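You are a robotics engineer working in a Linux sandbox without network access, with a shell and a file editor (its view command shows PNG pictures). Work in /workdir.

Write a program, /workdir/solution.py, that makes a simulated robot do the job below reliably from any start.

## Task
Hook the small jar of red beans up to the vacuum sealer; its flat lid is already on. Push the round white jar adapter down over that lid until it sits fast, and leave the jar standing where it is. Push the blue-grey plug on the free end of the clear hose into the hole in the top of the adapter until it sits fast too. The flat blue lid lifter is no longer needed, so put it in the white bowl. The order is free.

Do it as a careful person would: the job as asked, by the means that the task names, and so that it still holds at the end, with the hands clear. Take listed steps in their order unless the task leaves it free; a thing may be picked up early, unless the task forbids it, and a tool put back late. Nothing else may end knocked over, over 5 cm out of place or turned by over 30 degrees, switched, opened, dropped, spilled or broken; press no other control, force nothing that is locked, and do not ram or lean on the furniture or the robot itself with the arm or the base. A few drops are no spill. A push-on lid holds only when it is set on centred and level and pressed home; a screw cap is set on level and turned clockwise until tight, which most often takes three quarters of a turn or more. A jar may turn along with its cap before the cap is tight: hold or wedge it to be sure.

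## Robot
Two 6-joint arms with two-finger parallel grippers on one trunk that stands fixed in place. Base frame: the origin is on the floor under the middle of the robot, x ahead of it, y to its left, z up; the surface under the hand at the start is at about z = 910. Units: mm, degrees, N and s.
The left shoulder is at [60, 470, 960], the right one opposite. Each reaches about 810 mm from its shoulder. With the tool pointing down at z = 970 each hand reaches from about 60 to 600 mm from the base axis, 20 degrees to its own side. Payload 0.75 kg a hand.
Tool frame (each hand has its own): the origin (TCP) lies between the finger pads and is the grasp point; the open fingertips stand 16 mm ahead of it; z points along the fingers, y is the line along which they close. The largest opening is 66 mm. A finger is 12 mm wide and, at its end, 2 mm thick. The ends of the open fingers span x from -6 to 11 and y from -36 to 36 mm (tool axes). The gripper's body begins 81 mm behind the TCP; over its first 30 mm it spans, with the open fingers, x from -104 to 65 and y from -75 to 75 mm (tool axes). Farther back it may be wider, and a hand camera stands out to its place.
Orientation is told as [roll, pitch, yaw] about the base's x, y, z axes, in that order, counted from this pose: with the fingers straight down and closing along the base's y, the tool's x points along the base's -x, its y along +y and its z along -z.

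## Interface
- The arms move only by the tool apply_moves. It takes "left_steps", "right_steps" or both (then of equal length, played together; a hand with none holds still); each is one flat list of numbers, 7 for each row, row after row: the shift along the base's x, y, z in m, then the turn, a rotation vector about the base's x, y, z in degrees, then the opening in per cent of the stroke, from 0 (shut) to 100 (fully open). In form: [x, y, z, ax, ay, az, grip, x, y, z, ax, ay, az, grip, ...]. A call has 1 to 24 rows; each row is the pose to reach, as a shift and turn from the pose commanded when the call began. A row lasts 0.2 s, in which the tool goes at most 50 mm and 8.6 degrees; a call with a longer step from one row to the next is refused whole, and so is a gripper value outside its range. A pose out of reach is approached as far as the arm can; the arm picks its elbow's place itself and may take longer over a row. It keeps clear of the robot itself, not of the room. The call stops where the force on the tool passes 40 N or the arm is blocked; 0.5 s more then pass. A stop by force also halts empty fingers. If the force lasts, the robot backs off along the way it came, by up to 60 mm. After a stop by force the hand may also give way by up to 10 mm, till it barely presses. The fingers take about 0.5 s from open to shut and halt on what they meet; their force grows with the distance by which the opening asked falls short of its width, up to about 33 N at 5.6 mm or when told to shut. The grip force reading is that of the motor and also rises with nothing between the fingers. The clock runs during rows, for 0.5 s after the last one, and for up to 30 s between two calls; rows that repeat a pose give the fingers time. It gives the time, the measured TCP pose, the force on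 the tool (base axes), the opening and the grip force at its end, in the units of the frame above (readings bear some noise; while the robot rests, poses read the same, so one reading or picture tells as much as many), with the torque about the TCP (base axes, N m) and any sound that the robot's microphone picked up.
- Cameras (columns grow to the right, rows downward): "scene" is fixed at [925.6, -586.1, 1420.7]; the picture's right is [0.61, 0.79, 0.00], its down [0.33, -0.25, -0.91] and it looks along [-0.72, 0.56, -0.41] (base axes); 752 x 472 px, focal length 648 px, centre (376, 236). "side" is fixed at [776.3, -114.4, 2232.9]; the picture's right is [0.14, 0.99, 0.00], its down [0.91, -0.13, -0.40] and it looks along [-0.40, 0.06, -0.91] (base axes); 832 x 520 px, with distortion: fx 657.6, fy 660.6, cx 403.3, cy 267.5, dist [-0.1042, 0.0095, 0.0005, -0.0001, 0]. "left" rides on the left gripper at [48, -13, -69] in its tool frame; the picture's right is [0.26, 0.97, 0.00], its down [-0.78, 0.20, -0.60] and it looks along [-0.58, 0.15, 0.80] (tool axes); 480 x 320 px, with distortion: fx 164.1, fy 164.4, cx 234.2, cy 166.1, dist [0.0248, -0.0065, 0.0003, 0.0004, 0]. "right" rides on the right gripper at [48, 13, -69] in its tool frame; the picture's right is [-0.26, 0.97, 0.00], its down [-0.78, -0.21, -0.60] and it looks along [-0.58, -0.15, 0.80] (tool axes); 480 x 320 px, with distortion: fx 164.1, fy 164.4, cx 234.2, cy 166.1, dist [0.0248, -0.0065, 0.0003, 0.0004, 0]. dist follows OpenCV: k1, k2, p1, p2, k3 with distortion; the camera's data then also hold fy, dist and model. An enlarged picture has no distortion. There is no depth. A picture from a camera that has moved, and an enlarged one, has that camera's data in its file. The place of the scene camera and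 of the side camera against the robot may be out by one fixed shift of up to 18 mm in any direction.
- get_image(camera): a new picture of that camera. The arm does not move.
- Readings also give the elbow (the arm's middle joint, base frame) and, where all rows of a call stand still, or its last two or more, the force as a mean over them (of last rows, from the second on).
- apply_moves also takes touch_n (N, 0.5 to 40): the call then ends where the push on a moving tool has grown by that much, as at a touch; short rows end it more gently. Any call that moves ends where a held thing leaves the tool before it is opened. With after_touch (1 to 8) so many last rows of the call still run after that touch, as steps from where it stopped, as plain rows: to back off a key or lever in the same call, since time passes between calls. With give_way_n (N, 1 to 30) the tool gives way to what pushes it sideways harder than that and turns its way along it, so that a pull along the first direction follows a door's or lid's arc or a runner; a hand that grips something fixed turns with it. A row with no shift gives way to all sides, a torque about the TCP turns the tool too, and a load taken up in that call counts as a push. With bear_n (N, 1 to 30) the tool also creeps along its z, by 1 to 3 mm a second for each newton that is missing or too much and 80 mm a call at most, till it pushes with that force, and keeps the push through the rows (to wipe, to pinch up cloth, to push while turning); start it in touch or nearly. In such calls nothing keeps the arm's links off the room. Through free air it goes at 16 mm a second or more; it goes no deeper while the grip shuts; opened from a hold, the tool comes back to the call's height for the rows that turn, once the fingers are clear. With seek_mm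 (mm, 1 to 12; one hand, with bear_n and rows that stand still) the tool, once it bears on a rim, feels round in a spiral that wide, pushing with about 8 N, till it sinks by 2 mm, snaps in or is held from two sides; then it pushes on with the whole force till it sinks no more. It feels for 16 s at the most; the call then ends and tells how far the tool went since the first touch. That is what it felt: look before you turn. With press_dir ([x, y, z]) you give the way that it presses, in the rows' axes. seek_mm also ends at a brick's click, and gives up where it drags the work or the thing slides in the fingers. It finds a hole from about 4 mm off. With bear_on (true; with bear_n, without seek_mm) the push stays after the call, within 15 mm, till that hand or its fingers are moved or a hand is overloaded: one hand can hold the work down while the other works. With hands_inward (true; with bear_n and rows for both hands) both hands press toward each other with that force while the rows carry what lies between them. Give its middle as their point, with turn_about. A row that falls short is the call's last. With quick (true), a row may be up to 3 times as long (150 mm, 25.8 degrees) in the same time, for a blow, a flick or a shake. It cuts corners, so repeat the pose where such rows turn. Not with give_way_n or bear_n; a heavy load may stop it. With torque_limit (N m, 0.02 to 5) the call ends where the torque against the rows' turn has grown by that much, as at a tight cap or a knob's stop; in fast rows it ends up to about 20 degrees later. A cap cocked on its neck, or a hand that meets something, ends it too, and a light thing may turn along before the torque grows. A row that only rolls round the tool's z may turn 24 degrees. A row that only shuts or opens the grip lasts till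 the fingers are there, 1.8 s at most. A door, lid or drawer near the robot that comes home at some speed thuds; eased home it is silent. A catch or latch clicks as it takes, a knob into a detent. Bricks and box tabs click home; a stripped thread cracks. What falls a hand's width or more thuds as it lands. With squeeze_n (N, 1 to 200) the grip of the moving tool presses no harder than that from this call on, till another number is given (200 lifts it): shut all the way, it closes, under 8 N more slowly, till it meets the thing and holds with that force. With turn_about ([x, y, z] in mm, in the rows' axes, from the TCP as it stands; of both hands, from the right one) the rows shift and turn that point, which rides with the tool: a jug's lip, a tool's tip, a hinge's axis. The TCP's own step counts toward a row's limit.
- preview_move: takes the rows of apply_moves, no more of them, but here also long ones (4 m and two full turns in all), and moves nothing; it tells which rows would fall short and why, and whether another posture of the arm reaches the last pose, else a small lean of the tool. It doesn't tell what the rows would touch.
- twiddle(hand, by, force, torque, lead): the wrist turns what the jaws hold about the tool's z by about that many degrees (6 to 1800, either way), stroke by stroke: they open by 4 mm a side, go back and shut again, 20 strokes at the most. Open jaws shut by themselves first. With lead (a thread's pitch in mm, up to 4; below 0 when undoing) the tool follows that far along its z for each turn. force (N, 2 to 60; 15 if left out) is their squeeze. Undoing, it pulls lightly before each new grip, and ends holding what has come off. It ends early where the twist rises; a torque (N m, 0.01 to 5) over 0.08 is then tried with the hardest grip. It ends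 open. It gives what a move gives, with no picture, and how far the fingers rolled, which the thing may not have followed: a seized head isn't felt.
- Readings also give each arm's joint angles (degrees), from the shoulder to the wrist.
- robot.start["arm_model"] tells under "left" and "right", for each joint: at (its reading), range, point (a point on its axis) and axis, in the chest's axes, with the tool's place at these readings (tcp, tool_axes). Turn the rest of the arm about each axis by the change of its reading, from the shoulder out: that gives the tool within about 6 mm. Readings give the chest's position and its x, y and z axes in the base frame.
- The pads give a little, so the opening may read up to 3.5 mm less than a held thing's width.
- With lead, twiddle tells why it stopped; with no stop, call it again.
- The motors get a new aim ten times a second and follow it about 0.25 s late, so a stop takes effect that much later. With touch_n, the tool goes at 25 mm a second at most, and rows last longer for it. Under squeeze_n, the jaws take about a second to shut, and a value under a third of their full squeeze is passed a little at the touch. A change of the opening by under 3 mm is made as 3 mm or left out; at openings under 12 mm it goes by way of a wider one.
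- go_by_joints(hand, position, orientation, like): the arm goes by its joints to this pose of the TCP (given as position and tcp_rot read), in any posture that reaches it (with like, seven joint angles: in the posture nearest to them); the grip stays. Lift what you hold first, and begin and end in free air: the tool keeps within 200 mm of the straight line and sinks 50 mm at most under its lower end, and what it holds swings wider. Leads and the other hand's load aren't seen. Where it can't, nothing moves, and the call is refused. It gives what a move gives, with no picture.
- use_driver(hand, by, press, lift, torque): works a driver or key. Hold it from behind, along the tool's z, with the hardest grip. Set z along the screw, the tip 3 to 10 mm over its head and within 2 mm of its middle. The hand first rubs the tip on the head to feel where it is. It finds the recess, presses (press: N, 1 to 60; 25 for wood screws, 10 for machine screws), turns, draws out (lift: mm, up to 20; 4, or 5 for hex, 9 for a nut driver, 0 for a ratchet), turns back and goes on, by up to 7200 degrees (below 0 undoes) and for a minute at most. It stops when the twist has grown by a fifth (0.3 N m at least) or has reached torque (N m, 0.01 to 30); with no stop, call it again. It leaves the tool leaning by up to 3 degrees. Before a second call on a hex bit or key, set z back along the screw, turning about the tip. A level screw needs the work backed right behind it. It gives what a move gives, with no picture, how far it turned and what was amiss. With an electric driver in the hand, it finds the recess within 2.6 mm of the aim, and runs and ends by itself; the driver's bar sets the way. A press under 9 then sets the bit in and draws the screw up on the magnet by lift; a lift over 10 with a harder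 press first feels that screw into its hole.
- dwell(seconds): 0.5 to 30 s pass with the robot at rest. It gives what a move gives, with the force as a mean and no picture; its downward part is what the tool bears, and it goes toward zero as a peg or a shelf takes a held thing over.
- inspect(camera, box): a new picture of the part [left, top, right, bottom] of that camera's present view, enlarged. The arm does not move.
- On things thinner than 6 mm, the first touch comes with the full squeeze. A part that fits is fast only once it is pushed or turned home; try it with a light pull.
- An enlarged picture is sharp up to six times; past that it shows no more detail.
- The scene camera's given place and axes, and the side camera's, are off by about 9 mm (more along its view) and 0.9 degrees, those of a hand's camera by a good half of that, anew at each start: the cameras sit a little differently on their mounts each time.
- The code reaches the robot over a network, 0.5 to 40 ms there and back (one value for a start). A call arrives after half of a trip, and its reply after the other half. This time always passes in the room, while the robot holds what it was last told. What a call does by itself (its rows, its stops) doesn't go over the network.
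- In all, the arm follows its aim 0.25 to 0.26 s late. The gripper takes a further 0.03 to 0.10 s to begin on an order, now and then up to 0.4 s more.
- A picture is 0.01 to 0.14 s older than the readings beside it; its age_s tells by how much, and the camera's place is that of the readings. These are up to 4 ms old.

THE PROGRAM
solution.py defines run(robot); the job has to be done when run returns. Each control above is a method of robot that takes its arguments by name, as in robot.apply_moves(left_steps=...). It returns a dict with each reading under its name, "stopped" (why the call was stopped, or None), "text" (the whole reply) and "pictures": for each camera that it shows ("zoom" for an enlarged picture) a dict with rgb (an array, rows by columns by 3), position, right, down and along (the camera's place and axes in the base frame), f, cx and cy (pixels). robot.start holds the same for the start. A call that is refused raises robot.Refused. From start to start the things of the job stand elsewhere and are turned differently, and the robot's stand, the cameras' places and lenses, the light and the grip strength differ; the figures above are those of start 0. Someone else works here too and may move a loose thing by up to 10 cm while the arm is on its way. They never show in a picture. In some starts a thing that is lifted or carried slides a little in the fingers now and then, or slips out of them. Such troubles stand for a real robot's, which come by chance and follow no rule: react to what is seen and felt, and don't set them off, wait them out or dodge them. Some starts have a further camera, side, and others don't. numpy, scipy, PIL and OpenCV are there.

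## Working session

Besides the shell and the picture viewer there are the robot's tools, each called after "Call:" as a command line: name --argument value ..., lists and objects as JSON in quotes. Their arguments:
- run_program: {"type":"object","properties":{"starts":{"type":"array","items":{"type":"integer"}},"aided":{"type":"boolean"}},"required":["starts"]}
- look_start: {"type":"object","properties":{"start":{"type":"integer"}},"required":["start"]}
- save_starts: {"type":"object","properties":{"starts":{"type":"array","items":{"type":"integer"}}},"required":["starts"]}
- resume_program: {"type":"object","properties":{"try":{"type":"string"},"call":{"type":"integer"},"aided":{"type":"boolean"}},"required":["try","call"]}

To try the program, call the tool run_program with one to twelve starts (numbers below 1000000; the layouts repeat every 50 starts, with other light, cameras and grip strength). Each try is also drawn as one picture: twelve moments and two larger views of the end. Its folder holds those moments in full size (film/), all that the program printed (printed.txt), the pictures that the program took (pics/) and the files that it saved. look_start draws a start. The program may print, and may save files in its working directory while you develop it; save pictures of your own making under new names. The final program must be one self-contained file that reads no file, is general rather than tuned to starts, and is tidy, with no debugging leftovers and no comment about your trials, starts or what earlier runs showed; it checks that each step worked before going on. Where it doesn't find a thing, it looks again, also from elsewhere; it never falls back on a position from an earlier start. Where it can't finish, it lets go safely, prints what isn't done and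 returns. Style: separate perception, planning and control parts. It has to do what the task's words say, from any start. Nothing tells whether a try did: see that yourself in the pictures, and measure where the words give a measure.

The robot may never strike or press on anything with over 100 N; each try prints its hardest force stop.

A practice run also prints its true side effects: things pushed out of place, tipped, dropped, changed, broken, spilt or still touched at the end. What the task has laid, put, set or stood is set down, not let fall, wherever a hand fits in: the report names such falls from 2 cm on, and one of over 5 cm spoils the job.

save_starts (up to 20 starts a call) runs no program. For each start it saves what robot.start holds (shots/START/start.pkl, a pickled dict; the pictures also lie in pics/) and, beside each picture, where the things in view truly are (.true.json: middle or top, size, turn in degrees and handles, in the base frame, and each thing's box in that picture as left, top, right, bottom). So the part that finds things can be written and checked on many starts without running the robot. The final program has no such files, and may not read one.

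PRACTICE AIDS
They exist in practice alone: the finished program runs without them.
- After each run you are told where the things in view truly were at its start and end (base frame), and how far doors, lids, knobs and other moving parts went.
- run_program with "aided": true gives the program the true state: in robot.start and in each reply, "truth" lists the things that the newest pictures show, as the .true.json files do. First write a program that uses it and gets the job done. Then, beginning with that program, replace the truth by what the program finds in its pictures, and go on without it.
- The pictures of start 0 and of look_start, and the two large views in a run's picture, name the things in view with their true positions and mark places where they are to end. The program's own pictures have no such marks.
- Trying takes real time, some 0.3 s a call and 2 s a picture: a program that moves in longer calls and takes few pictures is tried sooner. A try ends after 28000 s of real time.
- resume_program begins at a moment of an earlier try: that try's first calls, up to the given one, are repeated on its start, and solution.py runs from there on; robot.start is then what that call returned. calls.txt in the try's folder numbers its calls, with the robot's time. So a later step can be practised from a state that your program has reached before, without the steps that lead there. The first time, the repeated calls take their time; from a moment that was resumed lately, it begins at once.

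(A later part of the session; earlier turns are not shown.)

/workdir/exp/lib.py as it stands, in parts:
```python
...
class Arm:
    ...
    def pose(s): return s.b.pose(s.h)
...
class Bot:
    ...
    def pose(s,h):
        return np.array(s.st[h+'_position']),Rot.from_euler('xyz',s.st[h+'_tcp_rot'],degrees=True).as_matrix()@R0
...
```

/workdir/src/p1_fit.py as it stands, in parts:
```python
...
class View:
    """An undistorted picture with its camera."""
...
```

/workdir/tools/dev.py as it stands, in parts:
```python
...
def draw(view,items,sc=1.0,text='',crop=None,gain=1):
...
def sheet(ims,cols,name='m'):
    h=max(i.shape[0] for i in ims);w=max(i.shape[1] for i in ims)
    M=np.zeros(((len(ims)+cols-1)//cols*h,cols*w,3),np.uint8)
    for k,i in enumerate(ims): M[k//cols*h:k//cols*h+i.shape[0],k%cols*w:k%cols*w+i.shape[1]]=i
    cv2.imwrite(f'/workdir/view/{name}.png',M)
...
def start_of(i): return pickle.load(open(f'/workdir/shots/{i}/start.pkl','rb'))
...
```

```bash
cd /workdir && cat exp/lib.py && cat tools/dev.py && cat /tmp/k.py && cat /tmp/i.py
```

```text
import numpy as np, pickle, cv2
from scipy.spatial.transform import Rotation as Rot
R0=np.diag([-1.,1,-1])
SH={'left':np.array([60,470,960.]),'right':np.array([60,-470,960.])}
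def unit(v): v=np.asarray(v,float); return v/np.linalg.norm(v)
def rotv(v): return Rot.from_rotvec(np.asarray(v,float),degrees=True).as_matrix()
def rvec(R): return Rot.from_matrix(R).as_rotvec(degrees=True)
def toolR(heading,tilt,roll=0):
    return rotv([0,0,heading])@rotv([0,-tilt,0])@R0@rotv([0,0,roll])
def head(hand,p):
    d=np.asarray(p,float)-SH[hand]; return np.degrees(np.arctan2(d[1],d[0]))
def proj(c,p):
    d=np.asarray(p,float)-c['position']; z=d@c['along']
    return np.array([c['cx']+c['f']*(d@c['right'])/z, c['cy']+c['f']*(d@c['down'])/z]),z

L1,L2,LT=306.,300.,200.
PLAY=np.array([.12,1.0,.3])
def joints(h,p,R):
    w=p-LT*R[:,2]-SH[h]; r=np.hypot(w[0],w[1]); D=min(np.linalg.norm(w),L1+L2-1e-3)
    az=np.arctan2(w[1],w[0]); up=np.arctan2(w[2],r)+np.arccos((L1**2+D**2-L2**2)/(2*L1*D))
    bend=np.arccos((L1**2+L2**2-D**2)/(2*L1*L2))
    out=np.array([np.cos(az),np.sin(az),0]); side=np.cross(out,[0,0,1])
    elbow=SH[h]+L1*(out*np.cos(up)+np.array([0,0,np.sin(up)]))
    return np.degrees([az,up,bend]),[(np.array([0,0,1.]),SH[h]),(side,SH[h]),(side,elbow)]
class Arm:
    def __init__(s,b,h): s.b=b; s.h=h; s.slack=np.zeros(3)
    def pose(s): return s.b.pose(s.h)
    def glide(s,p,R=None,mm=30,deg=6,tag='',hold=1,quiet=False,comp=True,**kw):
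        p0,Q=s.pose(); R=Q if R is None else R; p=np.asarray(p,float)
        dr=rvec(R@Q.T); n=int(np.ceil(max(np.linalg.norm(p-p0)/mm,np.linalg.norm(dr)/deg,1)))
        q=q0=joints(s.h,p0,Q)[0]; sl=s.slack.copy(); poses=[]
        for k in range(1,n+1):
            pk,Rk=p0+(p-p0)*k/n,rotv(dr*k/n)@Q
            qn,axes=joints(s.h,pk,Rk); d=qn-q; q=qn
            if comp: sl=np.where(d>0.04,np.maximum(sl,.75*PLAY),np.where(d<-0.04,np.minimum(sl,-.75*PLAY),sl))
            for (ax,pt),an in list(zip(axes,sl-s.slack))[::-1]:
                T=rotv(ax*an); pk=pt+T@(pk-pt); Rk=T@Rk
            poses.append((pk,Rk))
        full=[]; lp,lR=p0,Q
        for pk,Rk in poses:
            m=int(np.ceil(max(np.linalg.norm(pk-lp)/48,np.linalg.norm(rvec(Rk@lR.T))/8.3,1e-6)))
            full+=[(lp+(pk-lp)*k/m,rotv(rvec(Rk@lR.T)*k/m)@lR) for k in range(1,m+1)]; lp,lR=pk,Rk
        full+=[full[-1]]*hold; bp,bR=p0,Q
        for i in range(0,len(full),24):
            part=full[i:i+24]
            rows=[float(x) for pk,Rk in part for x in [*((pk-bp)/1000),*rvec(Rk@bR.T),s.b.grip[s.h]]]
            r=s.b.call('apply_moves',tag,**{s.h+'_steps':rows},**kw); bp,bR=part[-1]
            if r['stopped']: break
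        qa=joints(s.h,*s.pose())[0]
        s.slack=np.zeros(3) if r['stopped'] else np.clip(sl+q-qa,-PLAY,PLAY)
        if not quiet: s.b.show(s.h,r,tag+' err %s %s'%(np.round(s.pose()[0]-p,1),np.round(rvec(s.pose()[1]@R.T),1)))
        return r
    def goto(s,p,R=None,tol=1.5,it=4,**kw):
        R=s.pose()[1] if R is None else R
        for i in range(it):
            r=s.glide(p,R,**kw); a,A=s.pose(); e=np.linalg.norm(a-p)
            if r['stopped'] or e>25 or (e<tol and np.linalg.norm(rvec(A@R.T))<1): break
        return r
class Bot:
    def __init__(s,robot):
        s.r=robot; s.st=dict(robot.start); s.log=[]; s.truth={}; s.n=0
        s.grip={h:(100 if s.st[h+'_opening']>60 else 0) for h in SH}
        s.cam={k:v for k,v in robot.start['pictures'].items()}
        s._t(robot.start)
    def _t(s,r):
        for t in r.get('truth',[]):
            if 'centre' in t: s.truth[t['name']]=t
    def call(s,name,tag='',**kw):
        r=getattr(s.r,name)(**kw); s.n+=1
        s._t(r)
        for k,v in r.items():
            if k.startswith(('left_','right_')): s.st[k]=v
        s.log.append(dict(n=s.n,name=name,tag=tag,kw=kw,r=r,st={k:v for k,v in s.st.items() if k.startswith(('left_','right_'))},truth=dict(s.truth)))
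        return r
    def pose(s,h):
        return np.array(s.st[h+'_position']),Rot.from_euler('xyz',s.st[h+'_tcp_rot'],degrees=True).as_matrix()@R0
    def show(s,h,r,tag=''):
        extra=[l for l in r['text'].split('\n') if not l.startswith(('left_','right_','chest','time_s','left joints','right joints'))]
        print(s.n,tag,'t',r.get('time_s'),s.st[h+'_position'],'tilt %.1f'%np.degrees(np.arccos(-s.pose(h)[1][2,2])),'F',s.st[h+'_ft_force'],'op',s.st[h+'_opening'],s.st[h+'_finger_force'],[x[:330] for x in extra if not x.startswith('stops so')])
    def step(s,h,dp,dr=(0,0,0),mm=35,deg=7,hold=1,tag='',quiet=False,**kw):
        dp=np.asarray(dp,float); dr=np.asarray(dr,float)
        n=max(1,int(np.ceil(max(np.linalg.norm(dp)/mm,np.linalg.norm(dr)/deg))))
        done=0
        while done<n:
            m=min(n-done,24-hold)
            rows=[[*(dp*k/n/1000),*(dr*k/n),s.grip[h]] for k in range(1,m+1)]
            done+=m
            if done==n: rows+=[rows[-1]]*hold
            r=s.call('apply_moves',tag,**{h+'_steps':[float(x) for row in rows for x in row]},**kw)
            if r['stopped']: break
        if not quiet: s.show(h,r,tag)
        return r
    def goto(s,h,p,R=None,tol=1.0,it=3,tag='',**kw):
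        for i in range(it):
            q,Q=s.pose(h)
            dp=np.asarray(p)-q; dr=rvec(R@Q.T) if R is not None else np.zeros(3)
            if i and np.linalg.norm(dp)<tol and np.linalg.norm(dr)<0.7: break
            r=s.step(h,dp,dr,tag=tag+' err %s'%np.round(dp,1),**kw)
            if r['stopped']: break
        return r
    def setgrip(s,h,g,rows=3,**kw):
        s.grip[h]=g
        r=s.call('apply_moves','grip',**{h+'_steps':[0,0,0,0,0,0,g]*rows},**kw); s.show(h,r,'grip'); return r
    def camera(s,cam):
        c=dict(s.cam[cam] if cam in s.cam else s.cam.setdefault(cam,s.pic(cam)))
        if cam in SH:
            p,R=s.pose(cam); sg=-1 if cam=='left' else 1
            c['position']=p+R@[48,13*sg,-69]; c['right']=R@[-.26*sg,.97,0]; c['down']=R@[-.78,-.205*sg,-.6]; c['along']=R@[-.58,-.15*sg,.8]
        return c
    def zoom(s,cam,p,rad,tag=''):
        c=s.camera(cam); uv,z=proj(c,p); H,W=c['rgb'].shape[:2]
        hh=min(max(rad*c['f']/z,H/12),H/2); hw=hh*W/H
        u=np.clip(uv[0],hw,W-hw); v=np.clip(uv[1],hh,H-hh)
        r=s.call('inspect',tag,camera=cam,box=[int(u-hw),int(v-hh),int(u+hw),int(v+hh)]); return r['pictures']['zoom']
    def pic(s,cam,tag=''): return s.call('get_image',tag,camera=cam)['pictures'][cam]
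    def T(s,name):
        k=[n for n in s.truth if n==name][0]; return np.array(s.truth[k]['centre'])
    def pt(s,*names):
        for n in names: t=s.truth[n]; print('   truth',n[-7:],t['centre'],t.get('yaw'),t.get('tilt'),t.get('foot_top_z'))
    def save(s): pickle.dump(s.log,open('log.pkl','wb'))
PAD=0
AD,JAR,LID,PLUG,LIFT,BOWL='jar sealer adapter','sealed bean jar','sealed bean jar lid','grey hose plug','lid lifter','used dish'
def run(robot):
    b=Bot(robot)
    try: main(b)
    finally: b.save(); print(' '*PAD)
import glob,pickle,sys,os,json,time
for f in sorted(glob.glob('/workdir/src/p*.py')): exec(compile(open(f).read(),f,'exec'))
np.set_printoptions(precision=2,suppress=True,linewidth=200)
_L={}
def log(run):
    if run not in _L: _L[run]=pickle.load(open(glob.glob(f'/workdir/runs/{run}*/log.pkl')[0],'rb'))
    return _L[run]
def entry(run,n): return [e for e in log(run) if e['n']==n][0]
def draw(view,items,sc=1.0,text='',crop=None,gain=1):
    im=cv2.resize(view.rgb[...,::-1],None,fx=sc,fy=sc,interpolation=cv2.INTER_CUBIC if sc>=1 else cv2.INTER_AREA)
    if gain!=1: im=(255*(im/255.)**(1/gain)).astype('u1')
    for model,pose,*col in items:
        o=Outline(view,model,pose,spacing=6/sc)
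        for p,s in zip(o.pixels,view.shows(o.pixels)):
            q=(p+.5)*sc-.5
            if abs(q).max()<5000: cv2.circle(im,(int(q[0]*16),int(q[1]*16)),12,(col[0] if col else (0,0,255)) if s else (0,200,0),-1,cv2.LINE_AA,4)
    if crop is not None: im=im[int(crop[1]*sc):int(crop[3]*sc),int(crop[0]*sc):int(crop[2]*sc)].copy()
    cv2.putText(im,text,(3,13),0,0.42,(0,0,0),3); cv2.putText(im,text,(3,13),0,0.42,(0,255,255),1)
    return im
def sheet(ims,cols,name='m'):
    h=max(i.shape[0] for i in ims);w=max(i.shape[1] for i in ims)
    M=np.zeros(((len(ims)+cols-1)//cols*h,cols*w,3),np.uint8)
    for k,i in enumerate(ims): M[k//cols*h:k//cols*h+i.shape[0],k%cols*w:k%cols*w+i.shape[1]]=i
    cv2.imwrite(f'/workdir/view/{name}.png',M)
def tool_of_st(st,h): return Pose(st[h+'_position'],Rotation.from_euler('xyz',st[h+'_tcp_rot'],degrees=True).as_matrix()@np.diag([-1.,1,-1]))
def start_of(i): return pickle.load(open(f'/workdir/shots/{i}/start.pkl','rb'))
def undist(p):
    p=dict(p)
    if 'dist' in p:
        K=np.array([[p['f'],0,p['cx']],[0,p['fy'],p['cy']],[0,0,1]]); K2=K.copy(); K2[1,1]=p['f']
        p['rgb']=cv2.undistort(p['rgb'],K,p['dist'],None,K2)
    return View.of(p)
def truth_of(i):
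    T={}
    for f in glob.glob(f'/workdir/shots/{i}/pics/*.true.json'):
        for t in json.load(open(f))['things']:
            if 'centre' in t: T[t['name']]=t
    return T
exec(open('/workdir/tools/dev.py').read())
def layout_of(T):
    L=Layout(); c=lambda n:np.array(T[n]['centre'])
    L.poses={JAR:Pose(c('sealed bean jar')+[0,0,63]),ADAPTER:Pose(c('jar sealer adapter')-[0,0,26]),BOWL:Pose(c('used dish')-[0,0,34]),
     LIFTER:Pose(c('lid lifter')-[0,0,9],lying(T['lid lifter']['yaw'])),PLUG:PLUG.placed(c('grey hose plug'),lying(-78))}
    return L
def desc(t): return '%4d/%3d'%(heading_of(t.R@[-1,0,0] if abs(t.axis[2])>.7 else t.axis),angle_between(t.axis,-UP))
if __name__=='__main__':
  for i in range(50):
    T=truth_of(i); T.setdefault('grey hose plug',{'centre':[442,339,916]}); L=layout_of(T); out='%2d'%i; t0=time.time()
    seat=Pose(L.poses[JAR].p-16*UP)
    def step(k,later=None):
        global out
        out+=' |'
        for _ in range(3):
            t=plan_transfer(L,k,goal_of(later or L,k),later)
            if t is None: out+=' NONE'; break
            if later and t.final: break
            g=grip_frame(k,L.poses[k])*t.grasp; e=t.end*(g.inverse()*levelled(k,L.poses[k])).inverse()
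            out+=' %s%s>%s c%.1f g%.0f'%(t.side[0],desc(g),desc(e),t.cost,L.clearance(t.side,g,GRIPS[k].opening,[k]))
            if not t.final: out+=' RELAY%s%d'%(np.round(t.end.at(k.middle)-L.middle(k))[:2].astype(int),heading_of(t.end.axis))
            L.poses[k]=t.end
            if t.final or later: break
    step(PLUG,L.with_pose(ADAPTER,seat))
    ease=lambda l:min([p[0] for p in possible_picks(l,LIFTER)]+[99])
    for k in ((ADAPTER,LIFTER) if ease(L.with_pose(ADAPTER,seat))<ease(L)-.2 else (LIFTER,ADAPTER)): step(k)
    step(PLUG)
    print(out.replace(' ','_').replace('_|',' | ').replace('_',' '),'%.0fs'%(time.time()-t0))
exec(open('/workdir/tools/dev.py').read())
N={JAR:'sealed bean jar',ADAPTER:'jar sealer adapter',BOWL:'used dish',LIFTER:'lid lifter',PLUG:'grey hose plug'}
import collections
res=collections.defaultdict(list); tm=collections.Counter()
for i in range(50):
    s=start_of(i); T=truth_of(i)
    for c in ('scene','side','left'):
        v=undist(s['pictures'][c])
        if c=='left':
            for f in finger_solids(66): v.cover(tool_of(s,c).at(f),8)
        vis={t['name'] for t in json.load(open(f'shots/{i}/pics/000_{c}.true.json'))['things'] if 'box' in t}
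        for k,n in N.items():
            if n not in vis: continue
            t=time.time(); P=likely_places(v,k,WORK_AREA,5); tm[k.name]+=time.time()-t
            p=np.array(T[n]['centre']); p[2]=min(p[2],P[0][2]) if P else p[2]
            d=[np.linalg.norm(v.project(q)-v.project(p))*v.depth(p)/v.f for q in P]
            r=[j for j,x in enumerate(d) if x<50]
            res[c,k.name].append((i,r[0] if r else 9))
for k,r in res.items(): print(k,len(r),'first',sum(x==0 for i,x in r),[(i,x) for i,x in r if x])
print(tm)
```

```bash
cd /workdir && ls runs && cat exp/e10.py && cat exp/e9.py exp/e8.py exp/e6.py exp/e5.py && cat start0/pics/000_left.json && python -c "
import pickle
s=pickle.load(open('shots/0/start.pkl','rb'))
for k,v in s.items():
    if k=='pictures':
        for c,p in v.items(): print(c,{a:(b.shape if a=='rgb' else b) for a,b in p.items()})
    elif k!='arm_model': print(k,repr(v)[:1500])
"
```

```text
004_start6
005_start31
006_start5
007_start31
007_start5
008_start31
009_start31
010_start19
011_start31
012_start31
013_start31
014_start31
015_start0
015_start2
015_start9
def main(b):
    L=Arm(b,'left'); Rr=Arm(b,'right'); arms={'left':L,'right':Rr}
    for h in SH: b.call('inspect','fingers',camera=h,box=[90,60,390,260])
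    T={n:b.T(n) for n in (AD,JAR,LID,PLUG,LIFT,BOWL)}
    def look(h,p,tilt,back,rad,tag,hd=None):
        hd=head(h,p) if hd is None else hd; R=toolR(hd,tilt); P=p-back*R[:,2]
        while np.linalg.norm(P-200*R[:,2]-SH[h])>575: P=P-10*rotv([0,0,hd])@[1,0,0]
        q=arms[h].pose()[0]
        if q[2]<1120: arms[h].glide([q[0],q[1],1130],quiet=True)
        if P[2]<1120: arms[h].glide([P[0],P[1],1130],R,quiet=True)
        arms[h].goto(P,R,it=1,quiet=True); b.zoom(h,p,rad,tag)
    look('left',T[LID],25,110,60,'lid'); b.zoom('left',T[JAR],90,'jar')
    look('left',T[LID],50,120,60,'lid')
    look('left',T[PLUG],0,190,35,'plug',-70)
    L.glide([300,470,1165],toolR(0,0),quiet=True)
    look('right',T[LID],50,150,60,'lid'); b.zoom('right',T[JAR],90,'jar')
    look('right',T[AD],45,170,60,'ad')
    look('right',T[LIFT],20,190,75,'lift')
    look('right',T[BOWL],10,200,100,'bowl')
    look('right',T[BOWL],45,220,100,'bowl')
    Rr.glide([300,-470,1165],toolR(0,0),quiet=True)
    for c in ('scene','side'):
        if c in b.cam:
            for n,rad in ((JAR,80),(AD,50),(PLUG,30),(LIFT,60),(BOWL,80)): b.zoom(c,T[n],rad,n[-5:])
PAD=3000
def main(b):
    h='left'; a=Arm(b,h); b.pic('scene'); b.grip[h]=0
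    A=b.T(AD); K=A+[0,0,26]; R=a.pose()[1]
    b.pt(PLUG,AD)
    a.glide(a.pose()[0]-[0,0,1.5],R); b.zoom('scene',K,25); b.pt(PLUG)
    for z in (1089,1087,1085,1083,1081,1079):
        for i in range(2):
            e=np.array([K[0],K[1],z])-b.T(PLUG); a.glide(a.pose()[0]+e,R,tag='servo'); b.zoom('scene',K,25); b.pt(PLUG,AD)
            if np.abs(np.array([K[0],K[1],z])-b.T(PLUG)).max()<1.1: break
    for n in (5,10,15,20,25):
        r=b.call('apply_moves',left_steps=[0,0,0,0,0,0,0]*8,bear_n=n,press_dir=[0,0,-1]); b.show(h,r,'bear %d'%n); b.zoom('scene',K,25); b.pt(PLUG,AD)
        if 'heard' in r['text']: break
def main(b):
    h='left'; a=Arm(b,h); b.pic('scene'); b.grip[h]=0
    A=b.T(AD); K=A+[0,0,26]
    r=b.call('apply_moves',left_steps=[0,0,0,0,0,0,0]*12,bear_n=18,seek_mm=6,press_dir=[0,0,-1]); b.show(h,r,'seek'); b.zoom('scene',K,35); b.pt(PLUG,AD,JAR)
    for n in (20,25):
        if 'heard' in r['text']: break
        r=b.call('apply_moves',left_steps=[0,0,0,0,0,0,0]*12,bear_n=n,press_dir=[0,0,-1]); b.show(h,r,'bear %d'%n); b.zoom('scene',K,35); b.pt(PLUG,AD,JAR)
def main(b):
    h='left'; a=Arm(b,h); c=b.cam['scene']; P=np.array([400,200,1130.])
    b.setgrip(h,40)
    v=unit(c['position']-(P+[0,0,60]))
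    for k,name in enumerate(('x','y')):
        if name=='x': x=-v; z=unit(np.array([0,0,-1.])-x*(x@[0,0,-1])); y=np.cross(z,x)
        else: y=v; z=unit(np.array([0,0,-1.])-y*(y@[0,0,-1])); x=np.cross(y,z)
        R=np.c_[x,y,z]
        a.goto(P,R,it=2); b.zoom('scene',P-z*100,150,name); b.zoom('scene',P-z*25,50,name)
def main(b):
    h='left'; a=Arm(b,h); b.pic('scene'); b.pic('side'); A=b.T(AD); K=A+[0,0,26]
    hd=head(h,A); R=toolR(hd,10)
    b.setgrip(h,0,rows=5)
    a.goto(K+[0,0,15]-16*R[:,2],R,tag='above',it=3); b.zoom(h,K,30); b.zoom('scene',K-[0,0,20],60)
    for n in (5,10,15,20,25):
        r=b.call('apply_moves',left_steps=[0,0,0,0,0,0,0]*12,bear_n=n,press_dir=[0,0,-1]); b.show(h,r,'bear %d'%n); b.zoom('scene',K-[0,0,20],60); b.pt(AD,JAR)
    a.glide(a.pose()[0]+[0,0,60],tag='up'); b.zoom('scene',K-[0,0,20],60); b.pt(AD,JAR)
    G=b.T(PLUG); ax=rotv([0,0,102])@[1,0,0]
    b.setgrip(h,50)
    R=toolR(-78,0)
    a.goto(G+[0,30,200],R,it=1)
    a.goto(G+[0,0,50]+ax*30,toolR(-78,15),it=2); b.zoom(h,G,25,'plug'); b.pic(h); b.pic('scene'); b.pic('side'); b.pt(PLUG,JAR)
{"position": [257.6, 168.9, 1235.9], "right": [-0.2547, 0.967, 0.0097], "down": [0.7793, 0.1992, 0.5942], "along": [0.5726, 0.1589, -0.8043], "f": 164.1, "cx": 234.2, "cy": 166.1, "fy": 164.4, "dist": [0.0248, -0.0065, 0.0003, 0.0004, 0], "model": "radial", "age_s": 0.046}stopped None
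text 'time_s: 0.0\nleft_position: [304.6, 181.6, 1165.3]\nleft_tcp_rot: [0.4, 0.3, 0.0]\nleft_ft_force: [0.7, -0.1, -0.4]\nleft_wrist_torque: [0.03, 0.02, -0.03]\nleft_opening: 66.0\nleft_finger_force: 0.3\nleft_joint angles: [49.7, 8.6, 0.0, 58.3, 0.0, 113.6, 49.6]\nleft_elbow: [127.0, 391.0, 1247.9]\nright_position: [300.6, -469.9, 1158.2]\nright_tcp_rot: [0.0, 0.4, 0.0]\nright_ft_force: [-0.4, -0.8, 0.2]\nright_wrist_torque: [0.02, -0.03, -0.01]\nright_opening: 66.0\nright_finger_force: 0.0\nright_joint angles: [0.0, -19.2, 0.0, 90.7, 0.0, 108.9, 0.0]\nright_elbow: [16.9, -469.9, 1263.0]\nchest position: [0.1, -0.0, 960.0]\nchest axes: [[1.0, 0.0, 0.0], [0.0, 1.0, 0.0], [0.0, 0.0, 1.0]]'
time_s 0.0
left_position [304.6, 181.6, 1165.3]
left_tcp_rot [0.4, 0.3, 0.0]
left_ft_force [0.7, -0.1, -0.4]
left_wrist_torque [0.03, 0.02, -0.03]
left_opening 66.0
left_finger_force 0.3
left_joint angles [49.7, 8.6, 0.0, 58.3, 0.0, 113.6, 49.6]
left_elbow [127.0, 391.0, 1247.9]
right_position [300.6, -469.9, 1158.2]
right_tcp_rot [0.0, 0.4, 0.0]
right_ft_force [-0.4, -0.8, 0.2]
right_wrist_torque [0.02, -0.03, -0.01]
right_opening 66.0
right_finger_force 0.0
right_joint angles [0.0, -19.2, 0.0, 90.7, 0.0, 108.9, 0.0]
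right_elbow [16.9, -469.9, 1263.0]
chest position [0.1, -0.0, 960.0]
chest axes [[1.0, 0.0, 0.0], [0.0, 1.0, 0.0], [0.0, 0.0, 1.0]]
scene {'position': array([ 925.6, -586.1, 1420.7]), 'right': array([0.6103, 0.7922, 0.    ]), 'down': array([ 0.3252, -0.2505, -0.9118]), 'along': array([-0.7224,  0.5565, -0.4106]), 'f': 648.4, 'cx': 376.0, 'cy': 236.0, 'age_s': 0.112, 'rgb': (472, 752, 3)}
right {'position': array([ 252.8, -457.2, 1229. ]), 'right': array([ 2.568e-01,  9.665e-01, -7.000e-04]), 'down': array([ 0.78  , -0.2068,  0.5907]), 'along': array([ 0.5707, -0.1523, -0.807 ]), 'f': 164.1, 'cx': 234.2, 'cy': 166.1, 'fy': 164.4, 'dist': array([ 0.0248, -0.0065,  0.0003,  0.0004,  0.    ]), 'model': 'radial', 'age_s': 0.042, 'rgb': (320, 480, 3)}
left {'position': array([ 257.6,  168.9, 1235.9]), 'right': array([-0.2547,  0.967 ,  0.0097]), 'down': array([0.7793, 0.1992, 0.5942]), 'along': array([ 0.5726,  0.1589, -0.8043]), 'f': 164.1, 'cx': 234.2, 'cy': 166.1, 'fy': 164.4, 'dist': array([ 0.0248, -0.0065,  0.0003,  0.0004,  0.    ]), 'model': 'radial', 'age_s': 0.046, 'rgb': (320, 480, 3)}
side {'position': array([ 776.3, -114.4, 2232.9]), 'right': array([0.1412, 0.99  , 0.    ]), 'down': array([ 0.9058, -0.1292, -0.4036]), 'along': array([-0.3996,  0.057 , -0.9149]), 'f': 657.6, 'cx': 403.3, 'cy': 267.5, 'fy': 660.6, 'dist': array([-1.042e-01,  9.500e-03,  5.000e-04, -1.000e-04,  0.000e+00]), 'model': 'radial', 'age_s': 0.108, 'rgb': (520, 832, 3)}
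```

View /workdir/start0/pics/000_scene.png

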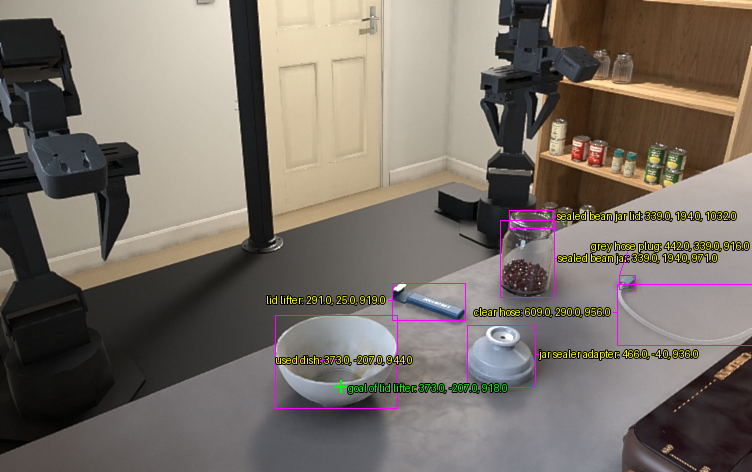

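```bash
cd /workdir && cat > /tmp/a.py <<'E'
exec(open('/workdir/tools/dev.py').read())
ims=[]
for i in (2,5,9,13,19,24,31,33,43):
    s=start_of(i); v=View.of(s['pictures']['scene']); ims.append(draw(v,[],0.78,'%d %s'%(i,v.pose.p.round())))
sheet(ims,3)
print([i for i in range(50) if 'side' not in start_of(i)['pictures']])
for i in range(50):
    s=start_of(i); p=s['pictures']['scene']; print(i,p['position'].round(),p['f'],p['rgb'].shape[:2],'dist' in p,'| L',s['left_position'],'R',s['right_position'], s['pictures']['left']['f'], s['pictures']['left']['rgb'].shape[:2])
E
python /tmp/a.py
```

```text
[]
0 [ 926. -586. 1421.] 648.4 (472, 752) False | L [304.6, 181.6, 1165.3] R [300.6, -469.9, 1158.2] 164.1 (320, 480)
1 [ 991. -542. 1336.] 648.4 (472, 752) False | L [289.2, 206.1, 1165.6] R [300.2, -470.4, 1158.7] 164.1 (320, 480)
2 [-350.  479. 1357.] 648.4 (472, 752) False | L [301.9, 186.4, 1165.2] R [300.2, -469.9, 1158.4] 164.1 (320, 480)
3 [1130.   14. 1376.] 641.1 (472, 752) False | L [302.9, 184.8, 1165.0] R [300.4, -469.8, 1158.4] 164.1 (320, 480)
4 [1007. -434. 1336.] 623.9 (472, 752) False | L [275.2, 92.1, 1164.2] R [275.1, -93.1, 1164.6] 164.1 (320, 480)
5 [-381.  405. 1257.] 648.4 (472, 752) False | L [275.6, 223.2, 1165.1] R [299.9, -469.8, 1158.3] 164.1 (320, 480)
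6 [ 961. -328. 1394.] 641.2 (472, 752) False | L [267.4, 113.7, 1164.7] R [254.5, -138.5, 1165.2] 164.1 (320, 480)
7 [ 842. -701. 1308.] 594.8 (472, 752) False | L [254.6, 139.0, 1165.0] R [300.9, -469.9, 1158.0] 164.1 (320, 480)
8 [1010.  341. 1246.] 648.4 (472, 752) False | L [255.7, 137.1, 1164.9] R [271.9, -102.1, 1164.1] 164.1 (320, 480)
9 [ 818. -672. 1304.] 540.1 (472, 752) False | L [275.1, 94.0, 1163.7] R [271.7, -102.7, 1163.9] 164.1 (320, 480)
10 [ 924. -643. 1397.] 648.4 (472, 752) False | L [306.0, 179.2, 1164.5] R [300.7, -470.5, 1158.4] 164.1 (320, 480)
11 [ 588. -738. 1296.] 540.5 (472, 752) False | L [303.2, 183.5, 1164.7] R [275.5, -92.7, 1163.7] 164.1 (320, 480)
12 [ 798. -624. 1408.] 544.9 (472, 752) False | L [264.7, 119.2, 1164.1] R [269.3, -108.1, 1163.7] 164.1 (320, 480)
13 [ 388. 1123. 1416.] 648.4 (472, 752) False | L [185.1, 707.9, 1159.1] R [300.4, -470.2, 1158.3] 164.1 (320, 480)
14 [1048. -391. 1290.] 627.8 (472, 752) False | L [278.5, 83.8, 1164.0] R [283.0, -213.4, 1164.8] 164.1 (320, 480)
15 [1098. -362. 1324.] 587.5 (472, 752) False | L [305.7, 286.5, 1165.7] R [300.5, -469.9, 1158.5] 164.1 (320, 480)
16 [-264. -561. 1255.] 627.4 (472, 752) False | L [270.3, 106.7, 1165.0] R [258.9, -131.1, 1164.1] 164.1 (320, 480)
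17 [ 993. -366. 1395.] 618.6 (472, 752) False | L [259.1, 131.9, 1164.7] R [273.9, -95.6, 1164.5] 164.1 (320, 480)
18 [1019. -361. 1249.] 590.8 (472, 752) False | L [256.0, 137.1, 1164.9] R [274.4, -96.3, 1163.5] 164.1 (320, 480)
19 [1165. -193. 1266.] 623.6 (472, 752) False | L [304.5, 182.2, 1165.2] R [300.6, -469.8, 1157.9] 164.1 (320, 480)
20 [ 728. -759. 1306.] 522.8 (472, 752) False | L [300.3, 470.2, 1160.8] R [288.4, -205.9, 1165.8] 164.1 (320, 480)
21 [1042. -442. 1300.] 635.6 (472, 752) False | L [259.9, 129.9, 1165.0] R [300.7, -469.9, 1158.0] 164.1 (320, 480)
22 [1059.  208. 1285.] 648.4 (472, 752) False | L [269.5, 108.7, 1164.3] R [277.5, -85.0, 1163.9] 164.1 (320, 480)
23 [1130. -119. 1352.] 597.7 (472, 752) False | L [287.8, 207.0, 1165.4] R [300.6, -469.8, 1158.5] 164.1 (320, 480)
24 [ 531. -722. 1321.] 544.0 (472, 752) False | L [260.5, 128.9, 1164.7] R [273.9, -95.7, 1164.4] 164.1 (320, 480)
25 [ 936. -426. 1239.] 597.9 (472, 752) False | L [259.2, 131.3, 1185.0] R [276.3, -88.5, 1164.6] 164.1 (320, 480)
26 [ 698. -695. 1409.] 569.4 (472, 752) False | L [272.1, 102.7, 1164.9] R [256.8, -134.5, 1165.2] 164.1 (320, 480)
27 [1048.  394. 1316.] 648.4 (472, 752) False | L [301.7, 186.7, 1164.9] R [300.4, -470.0, 1157.8] 164.1 (320, 480)
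28 [1058. -381. 1452.] 620.3 (472, 752) False | L [290.5, 203.3, 1165.1] R [300.6, -470.3, 1158.3] 164.1 (320, 480)
29 [ 392.  769. 1303.] 631.7 (472, 752) False | L [273.3, 98.3, 1164.8] R [276.3, -88.7, 1163.9] 164.1 (320, 480)
30 [1035.  454. 1249.] 648.4 (472, 752) False | L [314.3, 276.7, 1166.0] R [300.7, -469.9, 1158.0] 164.1 (320, 480)
31 [1012. -526. 1315.] 645.8 (472, 752) False | L [279.4, 218.4, 1164.5] R [300.4, -470.1, 1158.4] 164.1 (320, 480)
32 [ 930.  382. 1416.] 615.1 (472, 752) False | L [264.5, 120.9, 1165.0] R [300.7, -469.7, 1158.3] 164.1 (320, 480)
33 [ 975. -561. 1264.] 531.8 (472, 752) False | L [299.8, 189.5, 1164.1] R [274.4, -94.9, 1164.5] 164.1 (320, 480)
34 [1093. -286. 1410.] 601.3 (472, 752) False | L [314.1, 276.9, 1165.9] R [300.5, -470.0, 1158.2] 164.1 (320, 480)
35 [1112.  104. 1418.] 648.4 (472, 752) False | L [291.0, 201.6, 1165.3] R [300.4, -469.8, 1158.5] 164.1 (320, 480)
36 [1112. -202. 1424.] 600.9 (472, 752) False | L [313.8, 276.5, 1165.7] R [300.7, -470.2, 1157.9] 164.1 (320, 480)
37 [1057. -440. 1338.] 624.2 (472, 752) False | L [295.0, 197.1, 1165.4] R [300.5, -470.7, 1158.1] 164.1 (320, 480)
38 [1001. -388. 1240.] 549.1 (472, 752) False | L [257.1, 136.2, 1164.7] R [277.9, -84.8, 1163.8] 164.1 (320, 480)
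39 [1016. -543. 1263.] 648.4 (472, 752) False | L [281.2, 216.7, 1165.1] R [300.8, -470.0, 1158.3] 164.1 (320, 480)
40 [1012. -474. 1277.] 557.0 (472, 752) False | L [274.7, 94.5, 1164.3] R [253.7, -140.4, 1165.2] 164.1 (320, 480)
41 [-344.  446. 1261.] 648.4 (472, 752) False | L [292.6, 200.4, 1165.4] R [300.4, -470.0, 1158.2] 164.1 (320, 480)
42 [ 880. -546. 1274.] 591.3 (472, 752) False | L [304.1, 182.8, 1164.5] R [277.9, -83.6, 1163.6] 164.1 (320, 480)
43 [1068. -382. 1332.] 605.6 (472, 752) False | L [281.2, 310.6, 1165.7] R [301.0, -470.2, 1158.2] 164.1 (320, 480)
44 [1041. -398. 1383.] 632.0 (472, 752) False | L [308.4, 175.2, 1164.8] R [300.6, -470.1, 1158.2] 164.1 (320, 480)
45 [1036. -438. 1364.] 613.4 (472, 752) False | L [285.7, 209.2, 1165.3] R [300.6, -470.4, 1158.3] 164.1 (320, 480)
46 [ 941. -633. 1412.] 648.4 (472, 752) False | L [276.6, 222.2, 1165.2] R [300.5, -469.8, 1158.4] 164.1 (320, 480)
47 [ 979. -509. 1388.] 633.7 (472, 752) False | L [254.9, 139.7, 1164.6] R [300.2, -470.0, 1158.0] 164.1 (320, 480)
48 [ 970. -454. 1357.] 599.7 (472, 752) False | L [264.8, 119.0, 1164.2] R [259.2, -130.1, 1164.7] 164.1 (320, 480)
49 [1044. -394. 1288.] 600.6 (472, 752) False | L [257.8, 134.0, 1185.8] R [255.6, -137.0, 1164.6] 164.1 (320, 480)
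```

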